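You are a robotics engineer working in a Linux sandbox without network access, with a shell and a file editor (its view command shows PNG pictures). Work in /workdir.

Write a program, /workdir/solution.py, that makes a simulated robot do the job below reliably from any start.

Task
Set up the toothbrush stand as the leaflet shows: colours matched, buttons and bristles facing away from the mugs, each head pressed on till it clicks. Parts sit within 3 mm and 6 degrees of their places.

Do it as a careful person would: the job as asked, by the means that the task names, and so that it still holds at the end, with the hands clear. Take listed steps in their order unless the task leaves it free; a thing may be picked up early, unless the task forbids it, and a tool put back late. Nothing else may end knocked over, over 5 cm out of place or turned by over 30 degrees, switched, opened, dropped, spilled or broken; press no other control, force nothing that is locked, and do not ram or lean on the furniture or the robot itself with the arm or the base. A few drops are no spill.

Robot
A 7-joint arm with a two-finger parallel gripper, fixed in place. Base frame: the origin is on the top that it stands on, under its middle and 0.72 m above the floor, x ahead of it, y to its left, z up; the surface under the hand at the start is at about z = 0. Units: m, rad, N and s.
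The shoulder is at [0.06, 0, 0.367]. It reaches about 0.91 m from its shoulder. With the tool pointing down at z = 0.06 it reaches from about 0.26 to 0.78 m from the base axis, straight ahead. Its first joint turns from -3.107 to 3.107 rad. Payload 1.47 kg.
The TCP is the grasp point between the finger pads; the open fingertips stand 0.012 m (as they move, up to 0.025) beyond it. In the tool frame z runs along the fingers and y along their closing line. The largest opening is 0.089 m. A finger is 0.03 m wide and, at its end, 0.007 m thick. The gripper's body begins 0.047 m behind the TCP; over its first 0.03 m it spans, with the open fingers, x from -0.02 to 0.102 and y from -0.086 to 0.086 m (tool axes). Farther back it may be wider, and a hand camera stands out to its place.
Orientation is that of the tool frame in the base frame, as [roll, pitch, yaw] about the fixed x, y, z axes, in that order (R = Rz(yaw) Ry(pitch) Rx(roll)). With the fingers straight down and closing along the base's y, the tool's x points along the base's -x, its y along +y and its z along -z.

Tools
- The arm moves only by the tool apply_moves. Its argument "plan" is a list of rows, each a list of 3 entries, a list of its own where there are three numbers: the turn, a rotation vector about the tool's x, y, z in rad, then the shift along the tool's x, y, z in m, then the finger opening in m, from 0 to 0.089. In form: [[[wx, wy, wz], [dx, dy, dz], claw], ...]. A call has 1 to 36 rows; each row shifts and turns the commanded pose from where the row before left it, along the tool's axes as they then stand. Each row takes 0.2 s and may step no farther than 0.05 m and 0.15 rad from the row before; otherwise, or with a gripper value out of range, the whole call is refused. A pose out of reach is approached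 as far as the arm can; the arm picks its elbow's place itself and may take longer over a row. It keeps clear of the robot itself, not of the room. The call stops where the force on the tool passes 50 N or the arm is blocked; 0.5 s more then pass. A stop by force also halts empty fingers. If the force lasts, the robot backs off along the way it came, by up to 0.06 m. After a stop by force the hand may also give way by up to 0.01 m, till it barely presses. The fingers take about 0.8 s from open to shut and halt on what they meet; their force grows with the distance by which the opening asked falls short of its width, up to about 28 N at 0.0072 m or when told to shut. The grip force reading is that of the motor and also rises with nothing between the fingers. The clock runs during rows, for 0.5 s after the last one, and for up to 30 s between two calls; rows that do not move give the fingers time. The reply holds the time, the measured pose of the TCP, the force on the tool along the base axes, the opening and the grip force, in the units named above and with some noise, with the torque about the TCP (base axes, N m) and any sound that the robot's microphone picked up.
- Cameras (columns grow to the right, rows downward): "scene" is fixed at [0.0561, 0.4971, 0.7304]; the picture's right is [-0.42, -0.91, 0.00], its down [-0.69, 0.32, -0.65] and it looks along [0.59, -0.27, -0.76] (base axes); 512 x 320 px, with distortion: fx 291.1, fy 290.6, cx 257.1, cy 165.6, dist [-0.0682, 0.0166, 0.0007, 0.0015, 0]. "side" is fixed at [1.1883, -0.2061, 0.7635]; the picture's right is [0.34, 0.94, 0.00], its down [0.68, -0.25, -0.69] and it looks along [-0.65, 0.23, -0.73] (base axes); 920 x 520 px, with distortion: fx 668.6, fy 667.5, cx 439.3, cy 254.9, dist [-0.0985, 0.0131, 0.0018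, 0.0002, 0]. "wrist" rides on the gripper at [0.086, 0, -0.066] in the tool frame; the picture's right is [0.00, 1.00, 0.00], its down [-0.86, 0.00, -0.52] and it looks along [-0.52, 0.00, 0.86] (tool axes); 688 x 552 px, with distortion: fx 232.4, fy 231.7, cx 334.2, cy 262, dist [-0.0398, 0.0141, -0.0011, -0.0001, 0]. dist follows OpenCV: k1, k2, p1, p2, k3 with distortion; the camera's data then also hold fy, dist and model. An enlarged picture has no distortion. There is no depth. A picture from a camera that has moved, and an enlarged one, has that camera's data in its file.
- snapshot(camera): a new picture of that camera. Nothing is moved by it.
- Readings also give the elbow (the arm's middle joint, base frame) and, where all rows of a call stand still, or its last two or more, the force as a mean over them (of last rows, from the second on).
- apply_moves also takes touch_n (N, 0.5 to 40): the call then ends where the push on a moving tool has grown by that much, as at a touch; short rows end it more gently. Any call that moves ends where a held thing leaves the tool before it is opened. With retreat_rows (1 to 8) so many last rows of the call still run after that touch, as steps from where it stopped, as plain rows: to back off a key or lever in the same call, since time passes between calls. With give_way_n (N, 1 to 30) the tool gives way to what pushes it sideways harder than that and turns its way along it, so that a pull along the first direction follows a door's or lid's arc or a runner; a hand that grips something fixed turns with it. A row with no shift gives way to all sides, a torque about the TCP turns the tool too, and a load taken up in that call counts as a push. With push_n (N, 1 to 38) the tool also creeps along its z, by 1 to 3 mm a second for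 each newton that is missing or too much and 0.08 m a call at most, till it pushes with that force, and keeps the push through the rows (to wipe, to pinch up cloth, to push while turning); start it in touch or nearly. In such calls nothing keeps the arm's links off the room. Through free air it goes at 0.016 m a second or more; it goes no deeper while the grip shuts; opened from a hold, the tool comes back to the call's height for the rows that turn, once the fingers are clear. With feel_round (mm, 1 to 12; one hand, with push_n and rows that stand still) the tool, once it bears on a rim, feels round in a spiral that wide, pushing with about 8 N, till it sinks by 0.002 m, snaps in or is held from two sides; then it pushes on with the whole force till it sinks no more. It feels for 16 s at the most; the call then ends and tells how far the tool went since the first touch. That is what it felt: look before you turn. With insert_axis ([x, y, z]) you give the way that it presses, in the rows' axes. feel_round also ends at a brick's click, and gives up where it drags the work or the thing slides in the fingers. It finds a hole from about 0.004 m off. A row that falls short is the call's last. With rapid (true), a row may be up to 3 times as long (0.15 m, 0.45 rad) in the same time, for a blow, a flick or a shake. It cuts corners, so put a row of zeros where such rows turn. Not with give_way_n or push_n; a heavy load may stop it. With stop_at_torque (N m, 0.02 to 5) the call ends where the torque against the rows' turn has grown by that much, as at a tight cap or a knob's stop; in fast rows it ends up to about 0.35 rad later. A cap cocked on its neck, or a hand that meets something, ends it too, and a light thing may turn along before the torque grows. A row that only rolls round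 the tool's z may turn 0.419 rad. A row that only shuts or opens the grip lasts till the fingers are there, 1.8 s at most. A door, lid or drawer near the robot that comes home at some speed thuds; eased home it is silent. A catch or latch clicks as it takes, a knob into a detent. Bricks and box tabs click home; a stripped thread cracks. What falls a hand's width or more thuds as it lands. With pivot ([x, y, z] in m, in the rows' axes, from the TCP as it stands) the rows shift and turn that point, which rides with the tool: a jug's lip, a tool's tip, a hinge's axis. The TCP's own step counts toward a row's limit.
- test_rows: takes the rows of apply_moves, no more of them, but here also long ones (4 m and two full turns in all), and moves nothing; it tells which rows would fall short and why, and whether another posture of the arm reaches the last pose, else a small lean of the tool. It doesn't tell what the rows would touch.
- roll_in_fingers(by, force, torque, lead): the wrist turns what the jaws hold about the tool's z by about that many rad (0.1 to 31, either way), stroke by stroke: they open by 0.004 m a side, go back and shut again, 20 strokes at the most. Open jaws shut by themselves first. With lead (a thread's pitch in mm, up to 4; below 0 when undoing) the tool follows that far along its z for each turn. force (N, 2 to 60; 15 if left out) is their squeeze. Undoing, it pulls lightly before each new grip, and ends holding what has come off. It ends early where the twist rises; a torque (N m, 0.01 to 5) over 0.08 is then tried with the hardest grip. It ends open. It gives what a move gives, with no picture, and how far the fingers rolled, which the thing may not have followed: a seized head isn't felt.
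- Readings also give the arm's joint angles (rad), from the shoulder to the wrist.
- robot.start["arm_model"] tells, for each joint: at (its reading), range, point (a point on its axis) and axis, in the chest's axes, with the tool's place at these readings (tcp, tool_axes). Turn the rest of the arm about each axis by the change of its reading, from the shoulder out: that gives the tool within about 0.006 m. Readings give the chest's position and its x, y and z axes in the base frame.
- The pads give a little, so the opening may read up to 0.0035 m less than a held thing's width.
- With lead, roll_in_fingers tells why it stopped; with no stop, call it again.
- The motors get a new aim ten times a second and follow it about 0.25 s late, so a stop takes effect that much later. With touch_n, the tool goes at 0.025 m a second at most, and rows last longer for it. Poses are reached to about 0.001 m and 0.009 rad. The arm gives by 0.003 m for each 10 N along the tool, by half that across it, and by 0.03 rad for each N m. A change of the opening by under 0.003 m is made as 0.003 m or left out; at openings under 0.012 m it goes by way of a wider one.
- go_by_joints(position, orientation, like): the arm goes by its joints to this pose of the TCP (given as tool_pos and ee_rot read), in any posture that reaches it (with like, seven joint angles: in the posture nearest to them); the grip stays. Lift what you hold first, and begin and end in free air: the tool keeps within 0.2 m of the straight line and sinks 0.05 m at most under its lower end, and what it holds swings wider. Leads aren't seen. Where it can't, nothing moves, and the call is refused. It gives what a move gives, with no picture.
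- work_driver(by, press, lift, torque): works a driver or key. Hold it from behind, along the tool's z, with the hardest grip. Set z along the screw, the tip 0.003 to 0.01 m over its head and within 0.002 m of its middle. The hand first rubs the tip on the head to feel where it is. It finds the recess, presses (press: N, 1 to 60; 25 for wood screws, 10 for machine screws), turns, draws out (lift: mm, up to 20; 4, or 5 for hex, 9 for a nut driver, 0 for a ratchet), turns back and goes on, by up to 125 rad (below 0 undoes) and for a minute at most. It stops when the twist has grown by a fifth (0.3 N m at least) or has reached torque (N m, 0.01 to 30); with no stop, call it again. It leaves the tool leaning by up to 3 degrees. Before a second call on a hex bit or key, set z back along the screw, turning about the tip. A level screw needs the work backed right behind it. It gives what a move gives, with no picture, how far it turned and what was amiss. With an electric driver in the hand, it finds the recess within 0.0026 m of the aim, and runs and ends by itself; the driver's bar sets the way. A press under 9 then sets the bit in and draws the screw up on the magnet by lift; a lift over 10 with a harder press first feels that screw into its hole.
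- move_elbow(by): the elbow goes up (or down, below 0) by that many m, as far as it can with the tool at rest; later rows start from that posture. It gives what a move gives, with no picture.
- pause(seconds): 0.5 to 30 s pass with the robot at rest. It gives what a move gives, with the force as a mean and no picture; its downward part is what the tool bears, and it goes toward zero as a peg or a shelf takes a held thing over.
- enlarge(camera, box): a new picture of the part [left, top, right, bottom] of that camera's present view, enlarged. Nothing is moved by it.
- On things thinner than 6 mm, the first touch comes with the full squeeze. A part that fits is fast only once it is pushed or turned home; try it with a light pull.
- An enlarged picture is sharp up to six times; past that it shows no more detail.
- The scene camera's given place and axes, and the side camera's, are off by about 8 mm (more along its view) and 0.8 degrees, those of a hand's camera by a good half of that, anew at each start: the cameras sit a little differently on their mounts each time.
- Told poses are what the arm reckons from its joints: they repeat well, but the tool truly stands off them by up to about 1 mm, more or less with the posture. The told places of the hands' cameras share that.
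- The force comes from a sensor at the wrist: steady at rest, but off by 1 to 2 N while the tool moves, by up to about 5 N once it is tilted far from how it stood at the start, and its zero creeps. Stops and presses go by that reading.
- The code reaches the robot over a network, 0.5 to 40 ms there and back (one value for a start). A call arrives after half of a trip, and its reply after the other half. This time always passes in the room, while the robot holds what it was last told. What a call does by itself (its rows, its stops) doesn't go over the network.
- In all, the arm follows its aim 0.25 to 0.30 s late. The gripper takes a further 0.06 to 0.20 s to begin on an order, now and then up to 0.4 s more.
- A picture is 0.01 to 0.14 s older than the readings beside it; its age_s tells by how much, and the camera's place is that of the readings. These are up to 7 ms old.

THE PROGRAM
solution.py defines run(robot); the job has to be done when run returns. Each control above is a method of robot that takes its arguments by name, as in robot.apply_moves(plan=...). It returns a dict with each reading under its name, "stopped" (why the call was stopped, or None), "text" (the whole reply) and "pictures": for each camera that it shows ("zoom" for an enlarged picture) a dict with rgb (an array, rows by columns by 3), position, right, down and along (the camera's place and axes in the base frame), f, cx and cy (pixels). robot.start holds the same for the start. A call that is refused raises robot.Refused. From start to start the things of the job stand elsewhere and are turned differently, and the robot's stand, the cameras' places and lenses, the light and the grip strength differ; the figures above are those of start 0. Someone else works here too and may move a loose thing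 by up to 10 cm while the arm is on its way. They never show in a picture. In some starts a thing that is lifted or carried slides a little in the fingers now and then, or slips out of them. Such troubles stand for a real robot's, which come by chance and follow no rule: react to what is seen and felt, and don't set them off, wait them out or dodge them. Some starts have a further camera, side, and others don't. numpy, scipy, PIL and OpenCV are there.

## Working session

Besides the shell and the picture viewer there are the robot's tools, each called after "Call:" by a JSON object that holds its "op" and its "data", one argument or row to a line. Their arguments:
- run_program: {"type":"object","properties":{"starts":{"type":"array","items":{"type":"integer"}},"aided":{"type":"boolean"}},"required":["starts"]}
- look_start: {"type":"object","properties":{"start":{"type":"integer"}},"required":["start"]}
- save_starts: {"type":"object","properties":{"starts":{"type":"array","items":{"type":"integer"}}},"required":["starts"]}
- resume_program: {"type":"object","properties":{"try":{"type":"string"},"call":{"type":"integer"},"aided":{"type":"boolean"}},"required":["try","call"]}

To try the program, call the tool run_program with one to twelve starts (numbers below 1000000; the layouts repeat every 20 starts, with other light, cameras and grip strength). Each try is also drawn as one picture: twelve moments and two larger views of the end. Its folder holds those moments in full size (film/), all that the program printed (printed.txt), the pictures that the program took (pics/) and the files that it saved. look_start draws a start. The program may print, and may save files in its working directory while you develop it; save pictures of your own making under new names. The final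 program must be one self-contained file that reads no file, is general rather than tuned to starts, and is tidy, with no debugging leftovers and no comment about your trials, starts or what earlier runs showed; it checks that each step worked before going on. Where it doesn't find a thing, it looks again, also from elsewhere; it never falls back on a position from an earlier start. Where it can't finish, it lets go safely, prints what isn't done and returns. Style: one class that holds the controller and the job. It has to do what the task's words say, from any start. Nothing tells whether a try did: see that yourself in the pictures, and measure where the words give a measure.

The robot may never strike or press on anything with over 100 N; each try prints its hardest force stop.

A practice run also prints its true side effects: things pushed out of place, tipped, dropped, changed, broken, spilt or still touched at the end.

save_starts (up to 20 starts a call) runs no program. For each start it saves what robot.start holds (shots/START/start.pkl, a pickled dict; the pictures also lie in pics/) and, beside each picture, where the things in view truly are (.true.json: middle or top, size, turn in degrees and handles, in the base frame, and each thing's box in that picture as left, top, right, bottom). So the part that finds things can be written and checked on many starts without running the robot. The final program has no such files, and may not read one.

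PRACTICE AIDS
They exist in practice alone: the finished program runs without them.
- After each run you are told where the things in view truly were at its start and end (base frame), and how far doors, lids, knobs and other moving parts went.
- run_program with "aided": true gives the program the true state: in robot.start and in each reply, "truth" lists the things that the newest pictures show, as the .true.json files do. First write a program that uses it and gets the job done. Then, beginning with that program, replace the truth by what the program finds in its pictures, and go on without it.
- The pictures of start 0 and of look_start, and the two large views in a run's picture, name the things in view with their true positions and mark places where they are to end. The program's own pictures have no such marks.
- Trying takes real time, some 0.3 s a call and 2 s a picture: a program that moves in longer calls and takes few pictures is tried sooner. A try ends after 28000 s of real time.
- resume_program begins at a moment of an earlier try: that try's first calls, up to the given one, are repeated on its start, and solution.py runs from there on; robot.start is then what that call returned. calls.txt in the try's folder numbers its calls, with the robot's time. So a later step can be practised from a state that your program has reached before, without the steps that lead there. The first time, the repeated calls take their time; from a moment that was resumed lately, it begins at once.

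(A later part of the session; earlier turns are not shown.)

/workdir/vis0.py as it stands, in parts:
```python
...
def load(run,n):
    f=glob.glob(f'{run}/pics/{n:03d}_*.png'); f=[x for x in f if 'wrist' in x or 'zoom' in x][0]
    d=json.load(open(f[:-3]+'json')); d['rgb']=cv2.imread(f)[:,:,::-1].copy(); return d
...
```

View /workdir/v/a.png

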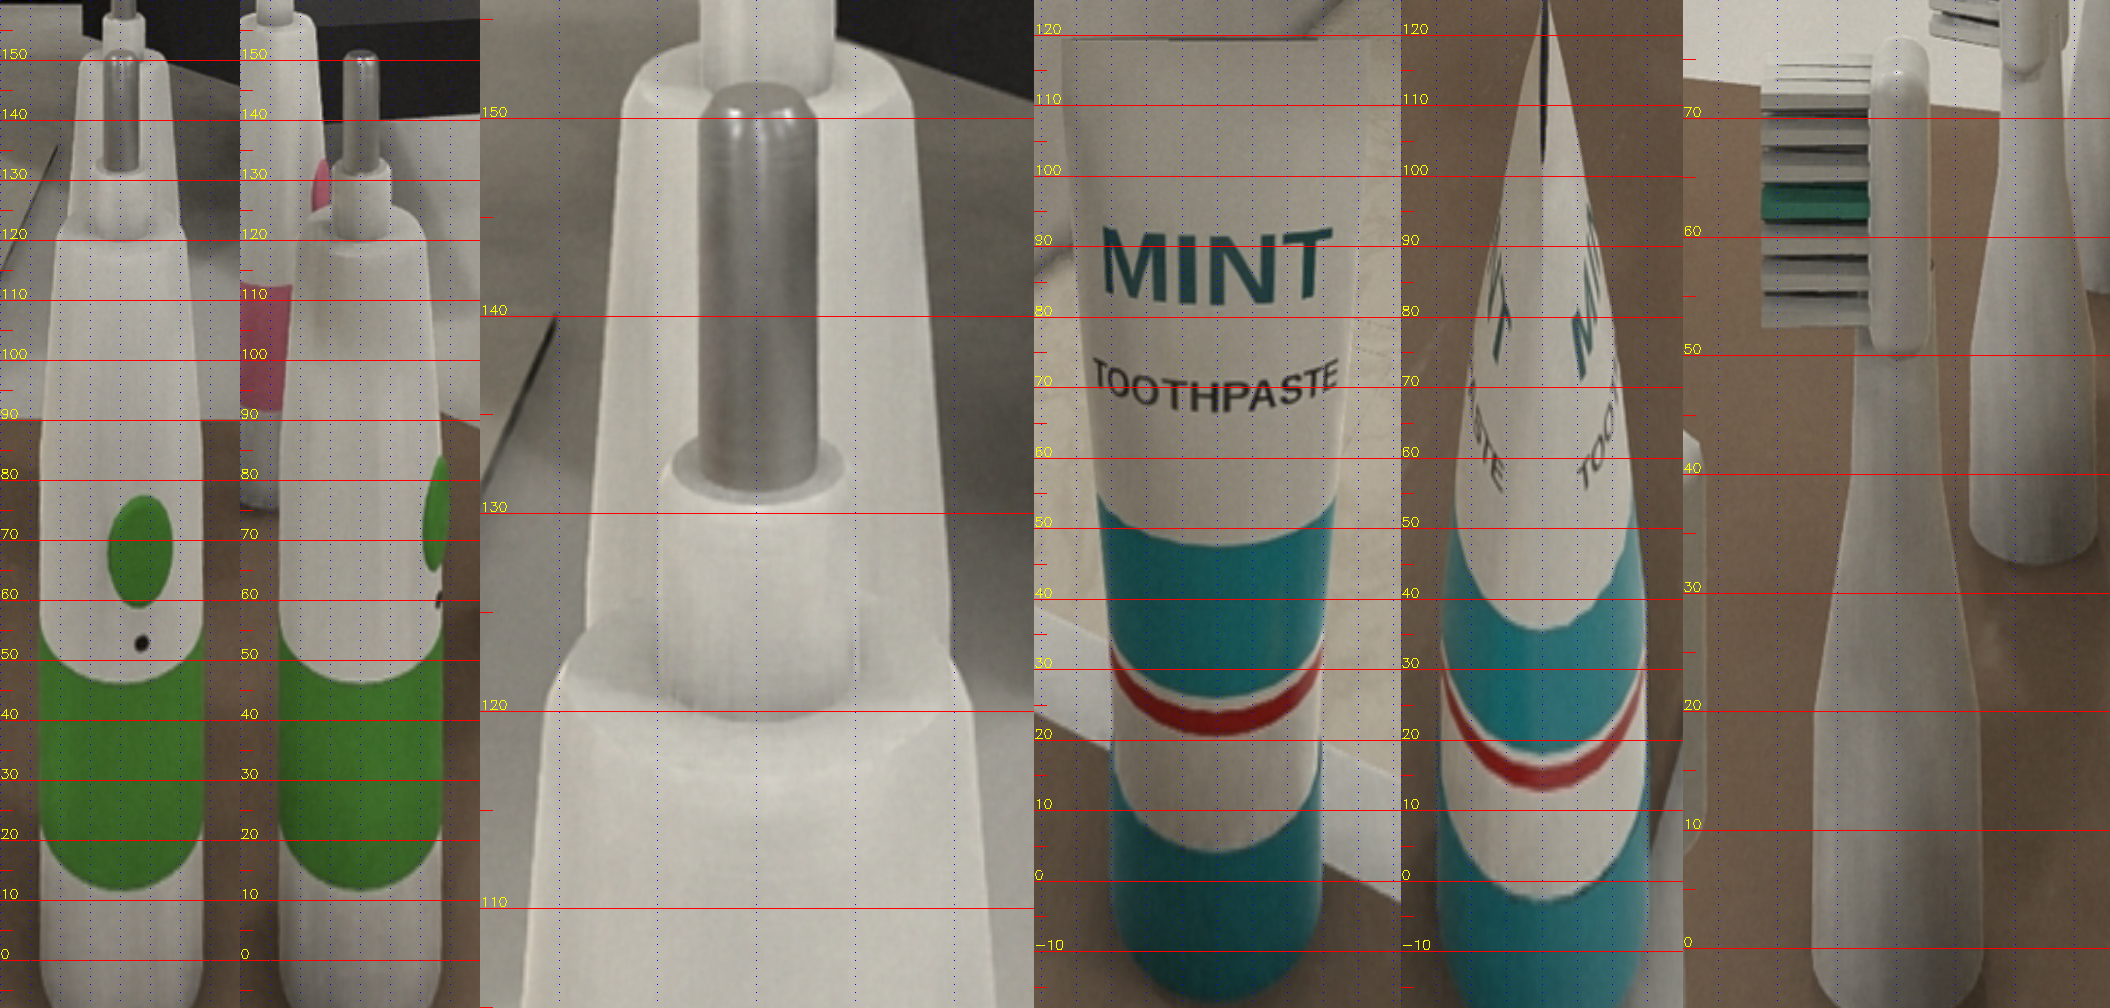

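```bash
mkdir -p /workdir/src; cd /workdir; cat > src/a_shapes.py <<'E'
"""Set up the toothbrush stand in the leaflet's order: mugs, toothpaste, handles, rings, heads.

Every part is a few convex solids whose outlines are fitted to the pictures of the hand camera.
A part's frame has its origin in the middle of its foot and z up; buttons and bristles face -y.
The stand's frame has x along the row, toward the toothpaste, and y toward the mugs.
"""
from functools import lru_cache
from itertools import permutations, product
from types import SimpleNamespace

import cv2
import numpy as np
from scipy.spatial import ConvexHull
from scipy.spatial.transform import Rotation

MM = 0.001
DEG = np.pi / 180
UP = np.array([0.0, 0.0, 1.0])
OPEN = 0.089

COLOURS = ("blue", "pink", "green", "yellow")
# Hue from, hue to (degrees) and least saturation, after white balance.
HUES = {"blue": (200, 240, 0.30), "pink": (318, 368, 0.22), "green": (75, 140, 0.28),
        "yellow": (36, 64, 0.50), "teal": (148, 198, 0.28)}

PLATE = 18 * MM
ROW = (-105 * MM, -35 * MM, 35 * MM, 105 * MM)
PAD_Y = 65 * MM
CUP = (163 * MM, 58 * MM)
SHOULDER, NECK, SHAFT = 122 * MM, 132 * MM, 151 * MM
HEIGHT = {"mug": 72 * MM, "tube": 120 * MM, "handle": SHAFT, "ring": 10 * MM, "head": 76 * MM}


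def frame(axes=None, origin=(0, 0, 0)):
    pose = np.eye(4)
    if axes is not None:
        pose[:3, :3] = axes
    pose[:3, 3] = origin
    return pose


def turn(vector):
    return cv2.Rodrigues(np.asarray(vector, float))[0]


def turn_between(a, b):
    """Rotation vector, in the outer axes, that takes pose a to pose b."""
    return Rotation.from_matrix(b[:3, :3] @ a[:3, :3].T).as_rotvec()


def upright(x, y, z, yaw=0.0):
    return frame(turn(UP * yaw), (x, y, z))


def shifted(pose, by):
    return frame(pose[:3, :3], pose[:3, 3] + by)


def raised(pose, by):
    return shifted(pose, UP * by)


def twisted(pose, twist, about):
    """The pose after a shift and a turn (six numbers) in the frame `about`."""
    return about @ frame(turn(twist[3:]), twist[:3]) @ inverse(about) @ pose


def inverse(pose):
    return frame(pose[:3, :3].T, -pose[:3, :3].T @ pose[:3, 3])


def carry(pose, points):
    return np.asarray(points) @ pose[:3, :3].T + pose[:3, 3]


def wrap(angle, period=2 * np.pi):
    return (angle + period / 2) % period - period / 2


def yaw_of(pose):
    return np.arctan2(pose[1, 0] - pose[0, 1], pose[0, 0] + pose[1, 1])


def tilt_of(pose):
    return np.arccos(np.clip(pose[2, 2], -1, 1))


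def pointing(heading, lean):
    """Tool axes with the camera looking toward `heading` and the fingers swung that way by `lean`."""
    return turn(UP * heading) @ np.diag([-1.0, 1.0, -1.0]) @ turn([0, -lean, 0])


def solid(paint, points_mm, traced=True):
    points = np.asarray(points_mm, float) * MM
    hull = ConvexHull(points)
    middle = (points.min(0) + points.max(0)) / 2
    return SimpleNamespace(paint=paint, traced=traced, points=points[hull.vertices], middle=middle,
                           planes=np.unique(hull.equations.round(7), axis=0),
                           radius=np.linalg.norm(points - middle, axis=1).max())


def oval(half_x, half_y, z, at=(0, 0), count=32):
    angle = np.arange(count) * 2 * np.pi / count
    return np.c_[at[0] + half_x * np.cos(angle), at[1] + half_y * np.sin(angle), np.full(count, z)]


def lathe(paint, *profile, at=(0, 0), traced=True):
    return solid(paint, np.vstack([oval(r, r, z, at) for r, z in profile]), traced)


def block(paint, xs, ys, zs, traced=True):
    return solid(paint, list(product(xs, ys, zs)), traced)


def tube_section(z):
    share = (z - 20) / 100
    return oval(14.5 + 7.5 * share, 14.5 * (1 - share ** 1.6) + 0.3 * share, z)


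@lru_cache(maxsize=None)
def shape_of(kind, colour):
    """The solids of a part, in millimetres; the stand's colour is that of its four places."""
    if kind == "mug":
        return [lathe(colour, (28.35, 0), (24.5, 70), (22.5, 72))]
    if kind == "ring":
        return [lathe(colour, (9.2, 0), (9.8, 0.6), (9.8, 9.4), (9.2, 10))]
    if kind == "tube":
        return [lathe("teal", (15.1, 0), (15.1, 20)),
                solid("white", np.vstack([tube_section(z) for z in (20, 38)]), traced=False),
                solid("teal", np.vstack([tube_section(z) for z in (38, 48, 58)])),
                solid("white", np.vstack([tube_section(z) for z in (58, 74, 90, 105, 120)]))]
    if kind == "handle":
        button = np.vstack([oval(5.5, 9, -13.3), oval(5.5, 9, -12), oval(4.4, 7.6, -14.3)])
        return [lathe("white", (12.7, 0), (13.6, 1), (13.6, 26)),
                lathe(colour, (13.65, 26), (13.65, 58)),
                lathe("white", (13.6, 58), (13.6, 88), (10.8, 121), (10, 122)),
                lathe("white", (5, 122), (5, 131.4), (4.4, 132)),
                lathe("steel", (3, 132), (3, 149.5), (1.8, 151)),
                solid(colour, button[:, [0, 2, 1]] + [0, 0, 77])]
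    if kind == "head":
        plate = [*product((-6, 6), (-1.2, 1.2), (53.5, 74.5)), *product((-4.6, 4.6), (-2.5, 2.5), (53.5, 74.5)),
                 *product((-4.6, 4.6), (-1.2, 1.2), (52, 76))]
        return [lathe("white", (6.6, 0), (7.05, 0.6), (7.05, 20), (3.8, 40)),
                lathe("white", (3.8, 40), (3.3, 53)),
                solid("white", plate),
                block("white", (-4.7, 4.7), (-11.5, -2.5), (53.8, 62.6)),
                block("teal", (-4.7, 4.7), (-11.5, -2.5), (62.6, 65.4)),
                block("white", (-4.7, 4.7), (-11.5, -2.5), (65.4, 74.2))]
    solids = [block("white", (-145, 189), (-25, 101), (-18, 0), traced=False),
              lathe("white", (19.5, 0), (19.5, 14), at=np.divide(CUP, MM), traced=False)]
    for x, paint in zip(np.divide(ROW, MM), colour):
        solids.append(lathe(paint, (23.65, 0), (22.25, 7.2), at=(x, PAD_Y / MM)))
        solids.append(lathe(paint, (17.9, 0), (17.9, 21.4), (17.2, 22.1), at=(x, 0)))
    return solids


def fingertip(opening):
    """How far the fingertips stand beyond the TCP; they swing on links as they close."""
    return np.sqrt(0.055 ** 2 - (opening / 2 - 0.009) ** 2) - 0.030


@lru_cache(maxsize=None)
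def hand_shape(opening):
    """The solids of the gripper and its camera in the tool frame."""
    tip, half = fingertip(opening) / MM, opening / 2 / MM
    solids = [solid("hand", [*product((-20, 20), (-45, 45), (-47,)), *product((-24, 24), (-54, 54), (-60,)),
                             *product((-38, 38), (-45, 45), (-150,))]),
              block("hand", (-64, -30), (-22, 22), (-130, -68))]
    for side in (-1, 1):
        pad = [*product((-11, 11), (0, 7), (0,)), *product((-15, 15), (0, 7), (-4,)),
               *product((-15, 15), (0, 10), (-32,))]
        knuckle = [*product((-15, 15), (3, 14), (-30,)), *product((-15, 15), (3, 26), (-46,)),
                   *product((-15, 15), (10, 41), (-62,))]
        for points in (pad, knuckle):
            solids.append(solid("hand", (np.array(points) + [0, half, tip]) * [1, side, 1]))
        link = [*product((-15, 15), (half + 10, half + 41), (tip - 62,)), *product((-15, 15), (30, 55), (-95,))]
        solids.append(solid("hand", np.array(link) * [1, side, 1]))
    return solids


def new_thing(kind, colour, pose):
    return SimpleNamespace(kind=kind, colour=colour, pose=pose, shape=shape_of(kind, colour),
                           name=f"{colour} {kind}" if colour in COLOURS else kind)


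E
cat > src/b_vision.py <<'E'
def white_of(rgb):
    """The colour cast of a picture, from its bright and nearly grey pixels."""
    pixels = rgb[::3, ::3].reshape(-1, 3).astype(float) + 1
    level = pixels.mean(1)
    pixels = pixels[(np.ptp(pixels, axis=1) < 0.25 * level) & (level > np.median(level)) & (level < 245)]
    return np.median(pixels / pixels.mean(1, keepdims=True), axis=0) if len(pixels) else np.ones(3)


def make_view(picture, white):
    """A picture without distortion or colour cast, with its camera's told pose."""
    focal = np.array([picture["f"], picture.get("fy", picture["f"])], float)
    centre = np.array([picture["cx"], picture["cy"]], float)
    rgb = picture["rgb"]
    if picture.get("dist") is not None:
        matrix = np.array([[focal[0], 0, centre[0]], [0, focal[1], centre[1]], [0, 0, 1]])
        rgb = cv2.undistort(rgb, matrix, np.array(picture["dist"], float))
    image = cv2.GaussianBlur((rgb / (255 * white)).astype(np.float32), (0, 0), 0.8)
    hue, saturation, value = cv2.split(cv2.cvtColor(image, cv2.COLOR_RGB2HSV))
    masks = {paint: ((hue - low) % 360 < high - low) & (saturation > least) & (value > 0.1)
             for paint, (low, high, least) in HUES.items()}
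    masks["white"] = masks["steel"] = (saturation < 0.16) & (value > 0.27)
    axes = Rotation.from_matrix(np.array([picture[k] for k in ("right", "down", "along")]).T).as_matrix()
    told = frame(axes, picture["position"])
    return SimpleNamespace(told=told, pose=told, focal=focal, centre=centre, masks=masks, hand=[],
                           size=np.array(rgb.shape[1::-1]), lab=cv2.cvtColor(image.clip(0, 1), cv2.COLOR_RGB2Lab))


def depth_in(view, points):
    return (points - view.pose[:3, 3]) @ view.pose[:3, 2]


def project(view, points):
    local = (points - view.pose[:3, 3]) @ view.pose[:3, :3]
    return local[..., :2] / np.maximum(local[..., 2:], MM) * view.focal + view.centre


def rays_of(view, pixels):
    return np.c_[(pixels - view.centre) / view.focal, np.ones(len(pixels))] @ view.pose[:3, :3].T


def in_frame(view, pixels, margin=0):
    return ((pixels >= margin) & (pixels <= view.size - 1 - margin)).all(-1)


def painted(view, paint, pixels):
    index = np.clip(np.rint(pixels), 0, view.size - 1).astype(int)
    return view.masks[paint][index[..., 1], index[..., 0]]


def first_hits(view, pixels, things):
    """For each pixel the thing, the solid and the paint that its ray meets first (-1, -1, "" for none)."""
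    rays = rays_of(view, pixels)
    rays /= np.linalg.norm(rays, axis=1, keepdims=True)
    nearest = np.full(len(rays), np.inf)
    which, piece, paint = np.full(len(rays), -1), np.full(len(rays), -1), np.full(len(rays), "", "U8")
    for i, thing in enumerate(things):
        eye, local = carry(inverse(thing.pose), view.pose[:3, 3]), rays @ thing.pose[:3, :3]
        for j, body in enumerate(thing.shape):
            to = body.middle - eye
            near = np.flatnonzero(to @ to - (local @ to) ** 2 < body.radius ** 2)
            if not len(near):
                continue
            slope = local[near] @ body.planes[:, :3].T
            slope[slope == 0] = 1e-12
            reach = -(body.planes[:, :3] @ eye + body.planes[:, 3]) / slope
            enter = np.where(slope < 0, reach, -np.inf).max(1)
            hit = (enter > 0) & (enter < np.where(slope > 0, reach, np.inf).min(1)) & (enter < nearest[near])
            near = near[hit]
            nearest[near], which[near], piece[near], paint[near] = enter[hit], i, j, body.paint
    return which, piece, paint


def outline(view, thing, others=(), count=60):
    """Points on the thing's visible outlines and colour borders, with outward normals in the picture."""
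    points, normals, owner = [np.empty((0, 3))], [np.empty((0, 2))], []
    for j, body in enumerate(thing.shape):
        corners = carry(thing.pose, body.points)
        if not body.traced or depth_in(view, corners).min() < 10 * MM:
            continue
        pixels = project(view, corners)
        a = cv2.convexHull(pixels.astype(np.float32), returnPoints=False)[:, 0]
        b = np.roll(a, -1)
        sides = pixels[b] - pixels[a]
        lengths = np.linalg.norm(sides, axis=1) + 1e-9
        ends = np.cumsum(lengths)
        gap = max(2.0, ends[-1] / count)
        along = np.arange(gap / 2, ends[-1], gap)
        k = np.searchsorted(ends, along)
        back = ((ends[k] - along) / lengths[k])[:, None]
        points.append(corners[a[k]] * back + corners[b[k]] * (1 - back))
        normals.append(sides[k, ::-1] * [1, -1] / lengths[k, None])
        owner += [j] * len(k)
    points, normals, owner = np.vstack(points), np.vstack(normals), np.array(owner, int)
    pixels = project(view, points)
    which, piece, paint = first_hits(view, np.vstack([pixels - 1.5 * normals, pixels + 1.5 * normals]),
                                     [thing, *view.hand, *others])
    inner, outer = slice(len(pixels)), slice(len(pixels), None)
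    keep = (in_frame(view, pixels, 4) & (which[inner] == 0) & (piece[inner] == owner)
            & ((paint[inner] != paint[outer]) | ((which[outer] > 0) & (paint[inner] == "white"))))
    return SimpleNamespace(points=points[keep], pixels=pixels[keep], normals=normals[keep],
                           paint=paint[inner][keep], piece=owner[keep])


def likeness(views, thing, others=(), slack=1.2 * MM):
    """From 0 to 1: how well the pictures show each solid's paint inside its outline and not outside."""
    hits, counts = np.zeros(len(thing.shape)), np.zeros(len(thing.shape))
    for view in views:
        line = outline(view, thing, others, count=40)
        step = np.maximum(1.5, slack * view.focal[0] / depth_in(view, line.points))[:, None] * line.normals
        for paint in set(line.paint) - {"steel"}:
            own = line.paint == paint
            good = (painted(view, paint, (line.pixels - step)[own])
                    & ~painted(view, paint, (line.pixels + step)[own]))
            np.add.at(hits, line.piece[own], good)
            np.add.at(counts, line.piece[own], 1)
    weights = np.array([0.4 if body.paint == "white" else 1.0 for body in thing.shape]) * np.minimum(counts, 12)
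    return float(weights @ (hits / np.maximum(counts, 1)) / max(weights.sum(), 12))


def find_edges(view, line, reach):
    """How far along each normal the picture's edge lies (pixels), and how much to trust it."""
    steps = np.arange(-np.ceil(reach) - 3, np.ceil(reach) + 3.1, 0.5)
    track = line.pixels[:, None] + line.normals[:, None] * steps[:, None]
    lab = cv2.remap(view.lab, track.astype(np.float32), None, cv2.INTER_LINEAR, borderMode=cv2.BORDER_REPLICATE)
    grey = np.isin(line.paint, ("white", "steel"))
    lab[~grey, :, 0] *= 0.3
    slope = np.linalg.norm(lab[:, 2:] - lab[:, :-2], axis=2)
    inside = np.zeros(track.shape[:2], bool)
    for paint in set(line.paint):
        inside[line.paint == paint] = painted(view, paint, track[line.paint == paint])
    before, here, after = slope[:, 4:-6], slope[:, 5:-5], slope[:, 6:-4]
    fitting = inside[:, :-12] * np.where(inside[:, 12:], np.where(grey, 0.3, 0.0)[:, None], 1.0)
    trust = (here >= before) * (here >= after) * fitting * np.minimum(here / 5, 1) ** 2
    steps = steps[6:-6]
    best = (np.arange(len(trust)), np.argmax(trust * np.sqrt(here) / (1 + (steps / reach) ** 2), axis=1))
    bend = np.minimum(before[best] - 2 * here[best] + after[best], -1e-6)
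    return steps[best[1]] + 0.25 * (before[best] - after[best]) / bend, trust[best]


def pixel_rates(view, line, about):
    """How each outline point moves along its normal for a twist of the thing in the frame `about`."""
    local = carry(inverse(view.pose), line.points)
    scaled = line.normals * view.focal / local[:, 2:]
    rate = np.c_[scaled, -(scaled * local[:, :2]).sum(1) / local[:, 2]] @ view.pose[:3, :3].T @ about[:3, :3]
    return np.c_[rate, np.cross(carry(inverse(about), line.points), rate)]


def solve_edges(rates, misses, trust, spread, drift, sigma):
    """The robust least-squares step, with the drift so far held back by the spreads `sigma`."""
    step = np.zeros(len(sigma))
    for widen in (4, 2, 1, 1):
        weights = 0.5 * trust / (1 + ((misses - rates @ step) / (widen * spread)) ** 2) ** 2
        normal = rates.T @ (rates * weights[:, None]) + np.diag(sigma ** -2.0)
        step = np.linalg.solve(normal, rates.T @ (weights * misses) - drift / sigma ** 2)
    return step


def fit(views, thing, sigma, others=(), about=None, reach=4 * MM):
    """Move the thing's outlines onto the pictures' edges; `sigma` is its freedom in the frame `about`."""
    first, sigma = thing.pose, np.maximum(sigma, 1e-6)
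    about = first if about is None else about
    drift = np.zeros(6)
    for share in (1, 0.7, 0.45, 0.3, 0.15, 0.1):
        parts = []
        for view in views:
            line = outline(view, thing, others)
            if len(line.pixels):
                span = max(2.5, share * reach * view.focal[0] / depth_in(view, line.points).mean())
                parts.append((pixel_rates(view, line, about @ frame(None, drift[:3])),
                              *find_edges(view, line, span), np.full(len(line.pixels), max(1.0, span / 3))))
        if not parts:
            break
        drift += solve_edges(*map(np.concatenate, zip(*parts)), drift, sigma)
        thing.pose = twisted(first, drift, about)
    return likeness(views, thing, others)


E
cat > dev.py <<'E'
import json,glob,time,sys,pickle
exec(open('/workdir/src/a_shapes.py').read()+open('/workdir/src/b_vision.py').read())
np.set_printoptions(precision=4,suppress=True,linewidth=160)
def loadpic(run,n):
    f=[x for x in glob.glob(f'{run}/pics/{n:03d}_*.png') if 'wrist' in x or 'zoom' in x][0]
    d=json.load(open(f[:-3]+'json')); d['rgb']=cv2.imread(f)[:,:,::-1].copy(); return d
def rgb_of(view): return (cv2.cvtColor(view.lab,cv2.COLOR_Lab2BGR)*255).clip(0,255).astype(np.uint8)
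def overlay(view,things,others=(),edges=False,flip=True):
    im=rgb_of(view)
    for t in things:
        l=outline(view,t,[o for o in others if o is not t],count=150)
        for p in l.pixels: cv2.circle(im,tuple(np.round(p*16).astype(int)),10,(0,0,255),-1,cv2.LINE_AA,4)
    return im[::-1,::-1].copy() if flip else im
def tile(ims,cols,out,w=None):
    if w: ims=[cv2.resize(i,(w,int(i.shape[0]*w/i.shape[1])),interpolation=cv2.INTER_AREA) for i in ims]
    H=max(i.shape[0] for i in ims); W=max(i.shape[1] for i in ims); ims=[np.pad(i,((0,H-i.shape[0]),(0,W-i.shape[1]),(0,0))) for i in ims]
    while len(ims)%cols: ims.append(np.zeros_like(ims[0]))
    cv2.imwrite(out,np.vstack([np.hstack(ims[i:i+cols]) for i in range(0,len(ims),cols)]))
def show(p): return f"({p[0,3]*1e3:.2f},{p[1,3]*1e3:.2f},{p[2,3]*1e3:.2f}) yaw {yaw_of(p)/DEG:.1f} tilt {tilt_of(p)/DEG:.1f}"
E
cat > t1.py <<'E'
from dev import *
run='runs/006_start0'; cal=np.load('cal_freef,sp.npy')[11:17]; C=frame(turn(cal[3:]),cal[:3])
white=white_of(loadpic(run,11)['rgb']); print(white)
def VV(ns):
    V=[make_view(loadpic(run,n),white) for n in ns]
    for v in V: v.pose=v.told@C
    return V
ims=[]
sig=np.array([5e-3,5e-3,5e-3,0,0,0.3])
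for ns,k,c,p in [([54,59,62,57],'handle','green',(0.339,0.099,0.007,145*DEG)),([68,72,76],'tube',None,(0.563,0.171,0.007,-15*DEG)),([87,93],'head',None,(0.713,-0.0915,0.007,145*DEG))]:
    V=VV(ns); t=new_thing(k,c,upright(*p)); t0=time.time(); q=fit(V,t,sig); print(k,q,show(t.pose),time.time()-t0)
    for v in V:
        t2=new_thing(k,c,t.pose); q=fit([v],t2,sig*[1,1,0,1,1,1]); print('   ',round(q,2),show(t2.pose))
        l=outline(v,t); d,w=find_edges(v,l,5); s=depth_in(v,l.points)/v.focal[0]*1e3
        print('      ',[(j,round(float(np.median((d*s)[(l.piece==j)&(w>.2)])),2)) for j in sorted(set(l.piece[w>.2].tolist()))])
    for v in V[:3]:
        im=overlay(v,[t]); ims.append(im[:,200:490])
tile(ims,4,'v/a.png',w=480)
E
python3 t1.py
```

```text
[1.0395 1.0109 0.9493]
handle 0.8045706767078568 (338.58,98.74,7.23) yaw 151.5 tilt 0.0 0.05186724662780762
    0.8 (338.47,98.78,7.23) yaw 151.0 tilt 0.0
       [(0, -0.04), (1, 0.02), (2, -0.02), (4, -0.05), (5, -0.68)]
    0.92 (338.84,98.77,7.23) yaw 150.3 tilt 0.0
       [(0, 0.09), (1, 0.16), (2, -0.06), (5, -0.66)]
    0.85 (338.47,98.75,7.23) yaw 154.2 tilt 0.0
       [(0, -0.06), (1, -0.02), (2, -0.06), (3, 0.08), (4, 0.02), (5, -0.24)]
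    0.08 (338.17,98.35,7.23) yaw 155.1 tilt 0.0
       [(2, -0.14), (3, 0.17), (4, 0.02)]
tube 0.8245454461931406 (562.59,170.13,7.59) yaw -18.4 tilt 0.0 0.025963783264160156
    0.78 (562.42,170.20,7.59) yaw -9.8 tilt 0.0
       [(0, 0.06), (2, -0.25), (3, 0.42)]
    0.82 (562.66,169.86,7.59) yaw -19.6 tilt 0.0
       [(0, -0.07), (2, 0.53), (3, 0.43)]
    0.88 (562.69,170.08,7.59) yaw -12.7 tilt 0.0
       [(0, -0.03), (2, -0.07), (3, 0.5)]
head 0.8544499178981939 (712.94,-91.50,8.48) yaw 154.6 tilt 0.0 0.027771472930908203
    0.82 (712.99,-91.52,8.48) yaw 154.7 tilt 0.0
       [(0, -0.18), (1, 0.03), (2, -0.02), (3, -0.06), (4, -0.02), (5, -0.11)]
    0.86 (712.91,-91.26,8.48) yaw 156.3 tilt 0.0
       [(0, -0.05), (1, 0.02), (2, -0.42), (3, -0.16), (4, -0.32), (5, -0.24)]
```

View /workdir/v/a.png

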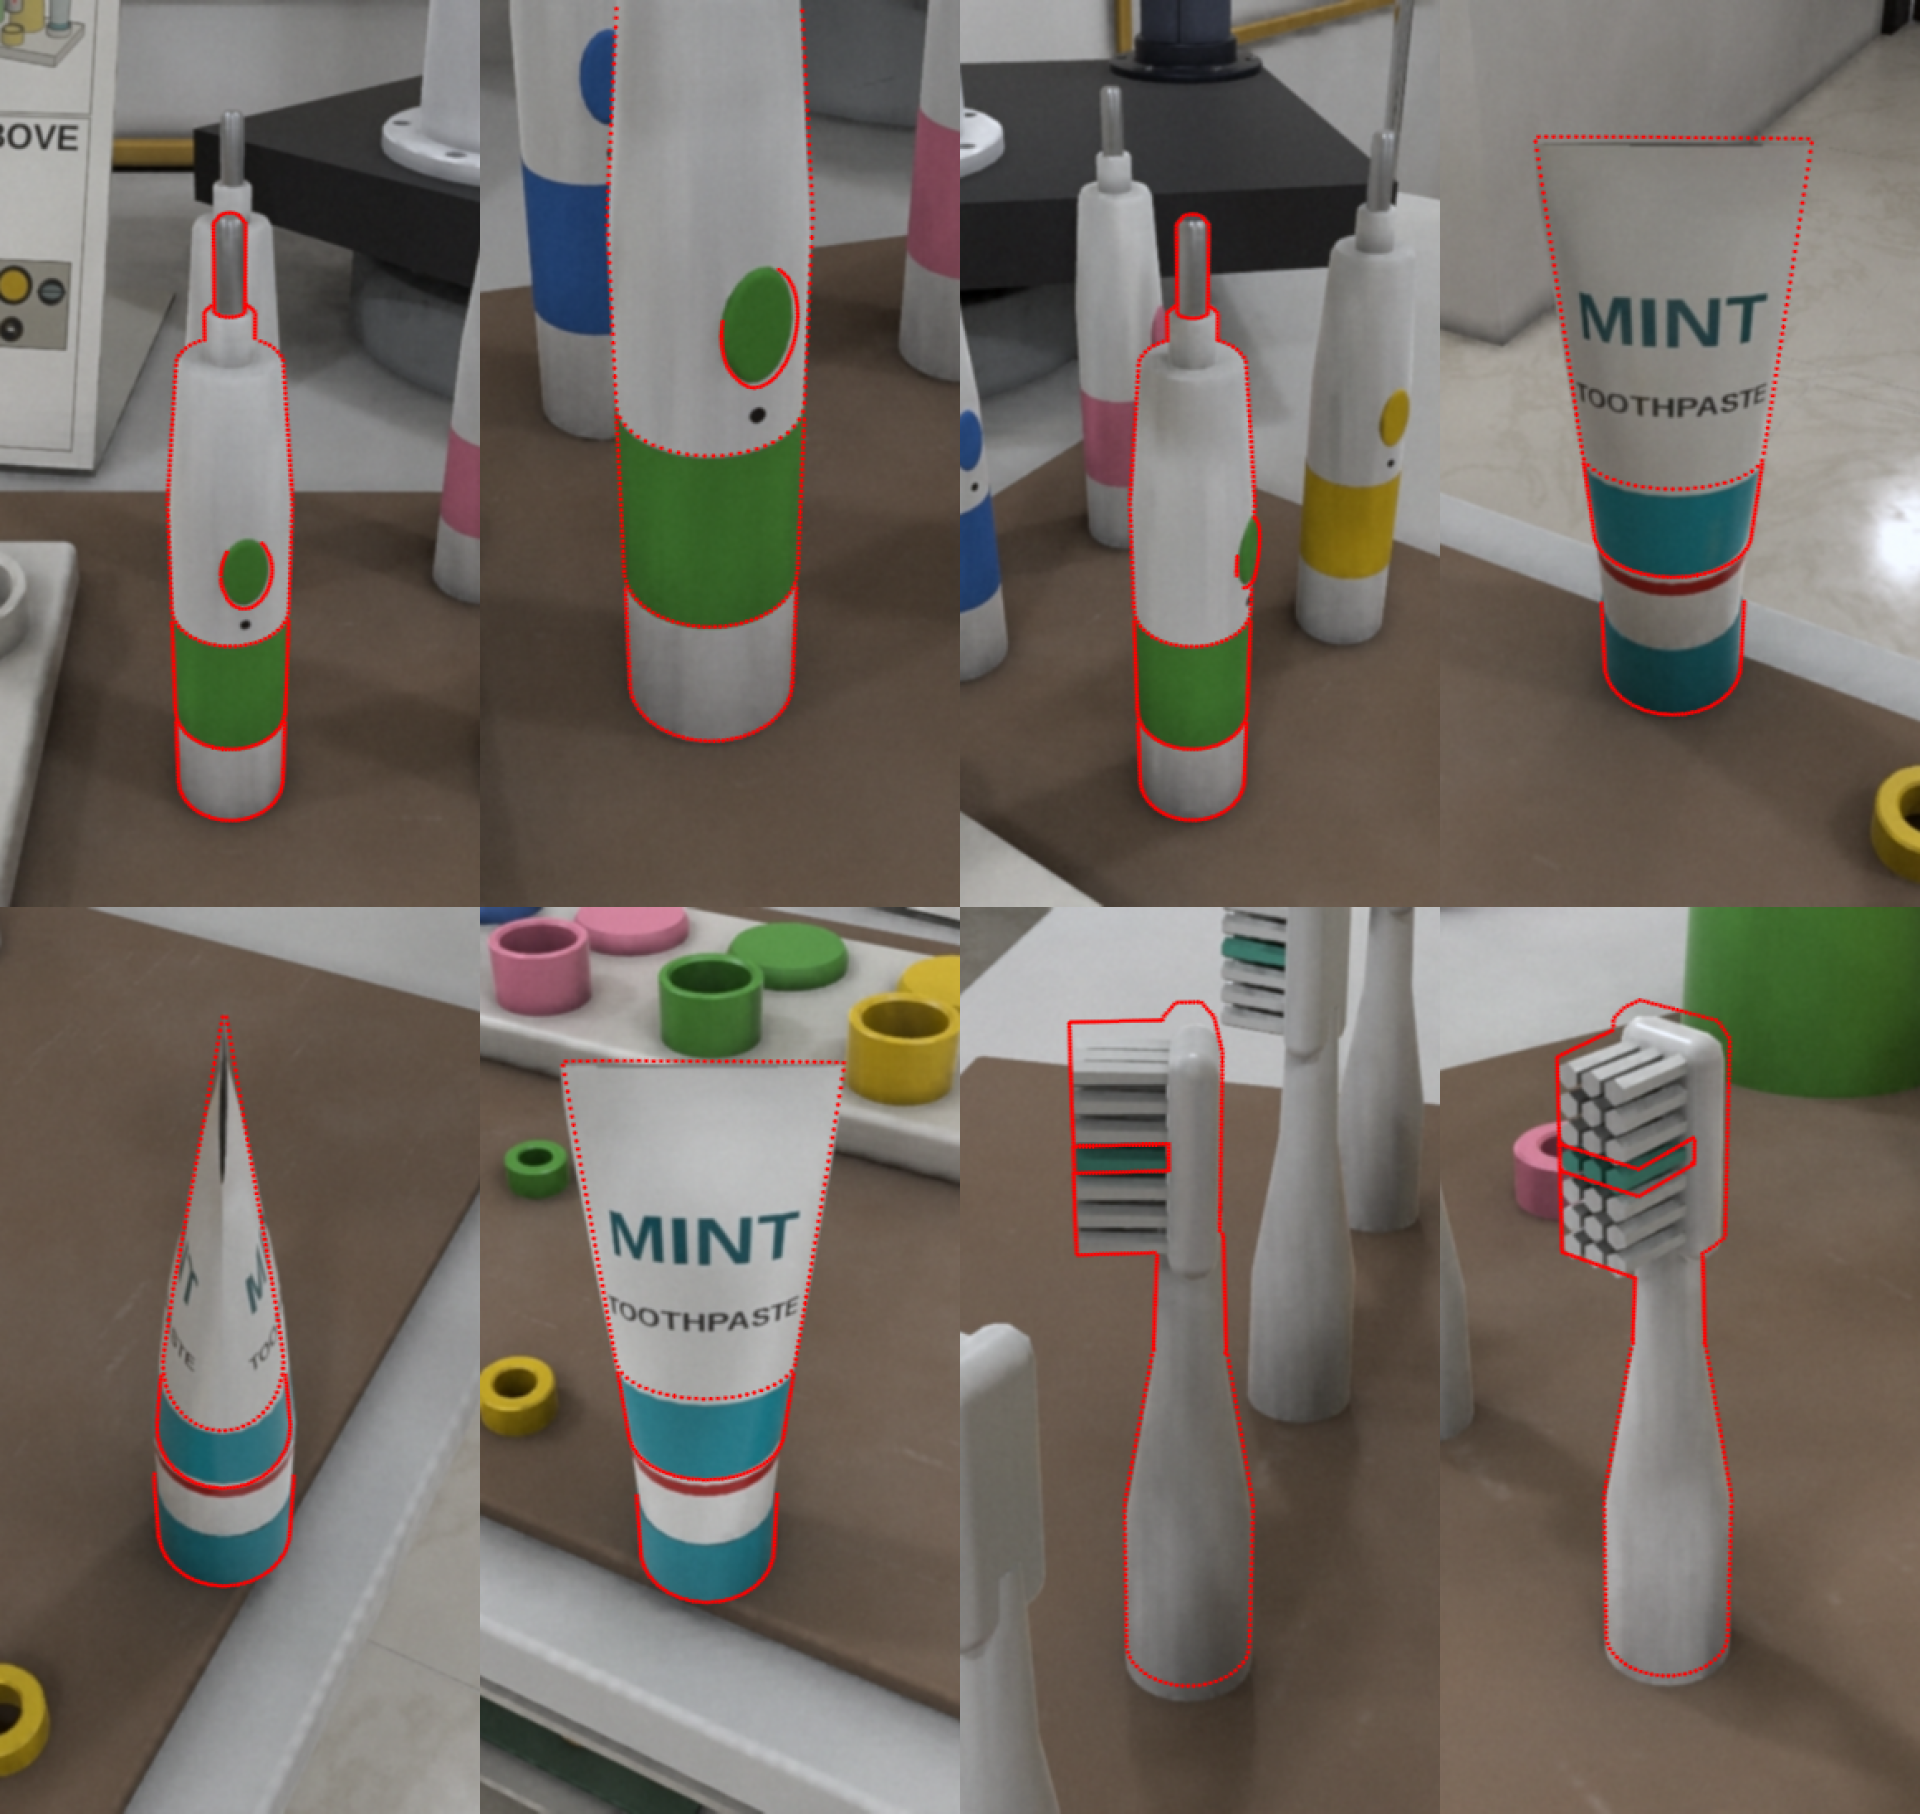

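```bash
cd /workdir; cat > t2.py <<'E'
from dev import *
from scipy.optimize import minimize
cal=np.load('cal_freef,sp.npy')[11:17]; C=frame(turn(cal[3:]),cal[:3])
white=white_of(loadpic('runs/006_start0',11)['rgb'])
def VV(ns,run='runs/006_start0'):
    V=[make_view(loadpic(run,n),white) for n in ns]
    for v in V: v.pose=v.told@C
    return V
def cost(items,shape,only=None,reach=1.5):
    c=[]
    for v,pose in items:
        t=SimpleNamespace(pose=pose,shape=shape); l=outline(v,t,count=80)
        s=depth_in(v,l.points)/v.focal[0]*1e3
        d,w=find_edges(v,l,max(3,reach/s.mean())); k=(w>0.2)
        if only is not None: k&=np.isin(l.piece,only)
        c.append(np.log1p((d*s/0.25)[k]**2))
    return np.concatenate(c).mean()
def descend(f,x,step,n=6):
    x=np.array(x,float); best=f(x)
    for it in range(n):
        for rep in range(2):
            for i in range(len(x)):
                for sg in (1,-1):
                    while True:
                        y=x.copy(); y[i]+=sg*step; c=f(y)
                        if c<best-1e-5: x,best=y,c
                        else: break
        step/=1.8
    return x,best
def rbox(hx,y0,y1,z0,z1,r):
    d=np.array([p for p in product((-1,-.6,0,.6,1),repeat=3) if max(map(abs,p))==1]); d=d/np.linalg.norm(d,axis=1)[:,None]
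    return np.vstack([np.array(c)+r*d for c in product((-hx+r,hx-r),(y0+r,y1-r),(z0+r,z1-r))])
def head(x):
    r0,z1,r1,z2,r2,hx,y0,y1,pz0,rr,bx,by,b0,t0,t1,b1=x
    return [lathe("white",(r0-.4,0),(r0,0.5),(r0,z1),(r1,z2)),lathe("white",(r1,z2),(r2,pz0+1)),solid("white",rbox(hx,y0,y1,pz0,76,min(rr,(y1-y0)/2-.01))),
      block("white",(-bx,bx),(by,y0),(b0,t0)),block("teal",(-bx,bx),(by,y0),(t0,t1)),block("white",(-bx,bx),(by,y0),(t1,b1))]
if __name__=='__main__':
    which=sys.argv[1]
    if which=='head':
        V=VV([87,93])+VV([31],'runs/005_start0'); V2=VV([90])+VV([32,26],'runs/005_start0')
        x=[7.05,20,3.8,40,3.3,6,-2.5,2.5,52,1.8,4.7,-11.5,54.6,63.4,66,74.5]
        A=SimpleNamespace(pose=upright(0.7129,-0.0915,0.0072,149*DEG)); B=SimpleNamespace(pose=upright(0.6705,-0.049,0.0072,130*DEG))
        for it in range(3):
            A.shape=B.shape=head(x)
            items=[]
            for T,VS,sy in ((A,V,0),(B,V2,0.3)):
                print(fit(VS,T,np.array([2e-3,2e-3,0,0,0,sy])),show(T.pose))
                for v in VS:
                    t=SimpleNamespace(pose=T.pose,shape=T.shape); fit([v],t,np.array([3e-4,3e-4,0,0,0,0]),reach=.002); items.append((v,t.pose))
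            x,c=descend(lambda x:cost(items,head(x)),x,0.4,3); print(x.round(2),c)
        ims=[]
        for v,p in items:
            t=SimpleNamespace(pose=p,shape=head(x)); q=fit([v],t,np.array([2e-3,2e-3,0,0,0,.3]),reach=.002); print(q,show(t.pose))
            u=v.size-1-project(v,carry(p,[0,0,0.045])); x0=int(np.clip(u[0]-130,0,420)); ims.append(overlay(v,[t])[:540,x0:x0+260])
        tile(ims,6,'v/a.png',w=330)
    if which=='handle':
        V=VV([54,59,62])+VV([18],'runs/005_start0')
        def hs(x):
            a,b,z,y,f,yt=x; S=list(shape_of('handle','green'))
            an=np.arange(32)*2*np.pi/32; X=a*np.cos(an); Z=b*np.sin(an)
            P=np.vstack([np.c_[X,-np.sqrt(13.7**2-X**2),Z+z],np.c_[X*f,np.full(32,-yt),Z*f+z]])
            S[5]=solid('green',P); return S
        items=[]
        for v in V:
            t=new_thing('handle','green',upright(0.3386,0.0987,0.0072,149*DEG)); fit([v],t,np.array([5e-4,5e-4,0,0,0,0])); items.append((v,t.pose))
        x,c=descend(lambda x:cost(items,hs(x*[1,1,1,1,.1,1]),[5]),[5.2,8.5,77.5,13,7,14],0.4,4); print(x,c)
        for v,p in items:
            t=SimpleNamespace(pose=p,shape=hs(x*[1,1,1,1,.1,1])); q=fit([v],t,np.array([2e-3,2e-3,0,0,0,.3]),reach=.002); print(q,show(t.pose))
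    if which=='tube':
        V=VV([68,72,76])+VV([22],'runs/005_start0')
        def ts(x):
            zc,z0,z1,w0,pw,pt,t0=x
            def sec(z):
                s=(z-20)/100; return oval(w0+(22-w0)*s**pw,t0*(1-s**pt)+0.3*s,z)
            return [lathe("teal",(15.1,0),(15.1,zc)),solid("white",np.vstack([sec(z) for z in (max(zc,20),z0)])),solid("teal",np.vstack([sec(z) for z in (z0,48,z1)])),solid("white",np.vstack([sec(z) for z in (z1,74,90,105,120)]))]
        items=[(v,upright(0.5626,0.1701,0.0072,-18*DEG)) for v in V]
        x,c=descend(lambda x:cost(items,ts(x*[1,1,1,1,.1,.1,1]),reach=2.5),[20,39,57.5,14.5,10,18,14.5],0.5,4); print(x,c)
        for v,p in items:
            t=SimpleNamespace(pose=p,shape=ts(x*[1,1,1,1,.1,.1,1])); q=fit([v],t,np.array([2e-3,2e-3,0,0,0,.3]),reach=.002); print(q,show(t.pose))
E
python3 t2.py head & (python3 t2.py handle > h.txt; python3 t2.py tube >> h.txt); wait; cat h.txt
```

```text
0.8659677294253793 (712.99,-91.59,7.20) yaw 149.0 tilt 0.0
0.696496413321705 (670.75,-49.33,7.20) yaw 114.0 tilt 0.0
[  7.27  18.04   3.8   40.22   3.4    5.82  -2.22   2.75  52.18   2.15   3.9  -11.1   54.2   63.1   66.25  74.38] 0.5320542191584515
0.8574832606533953 (712.96,-91.48,7.20) yaw 149.0 tilt 0.0
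0.6915435167387255 (670.72,-49.35,7.20) yaw 118.3 tilt 0.0
[  7.27  18.04   3.8   40.22   3.52   5.82  -2.37   2.87  52.     2.67   4.   -11.1   54.3   63.38  66.47  74.38] 0.2492304349200382
0.8466870869020611 (712.90,-91.43,7.20) yaw 149.0 tilt 0.0
0.7045196046486369 (670.72,-49.32,7.20) yaw 118.5 tilt 0.0
[  7.27  18.14   3.8   40.22   3.4    5.82  -2.5    2.87  52.     2.67   4.   -11.1   54.52  63.38  66.47  74.55] 0.24115006915032397
0.8499206349206349 (712.67,-91.32,7.20) yaw 149.9 tilt 0.0
0.9209913615795968 (712.98,-91.80,7.20) yaw 147.4 tilt 0.0
0.596969696969697 (712.88,-91.38,7.20) yaw 148.3 tilt 0.0
0.9234729879575992 (670.76,-49.34,7.20) yaw 117.4 tilt 0.0
0.6551665725578769 (670.45,-49.37,7.20) yaw 118.6 tilt 0.0
0.5644718792866941 (670.29,-48.06,7.20) yaw 118.5 tilt 0.0
[ 5.2     8.6778 78.0674 13.      9.2771 14.    ] 0.08049147770771752
0.8089808558558558 (338.46,98.78,7.20) yaw 149.1 tilt 0.0
0.9287367724867724 (338.82,98.77,7.20) yaw 148.8 tilt 0.0
0.8651960784313725 (338.45,98.77,7.20) yaw 148.4 tilt 0.0
0.8729571384520505 (338.50,98.98,7.20) yaw 149.0 tilt 0.0
[20.     38.9623 57.5    14.6543 10.5857 19.1235 14.5857] 0.9197516719260668
0.7742753623188405 (562.31,170.13,7.20) yaw -17.3 tilt 0.0
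0.9005280433851862 (562.63,170.20,7.20) yaw -17.2 tilt 0.0
0.8749630286897367 (562.70,170.10,7.20) yaw -17.8 tilt 0.0
0.6227591036414566 (562.76,170.72,7.20) yaw -17.3 tilt 0.0
```

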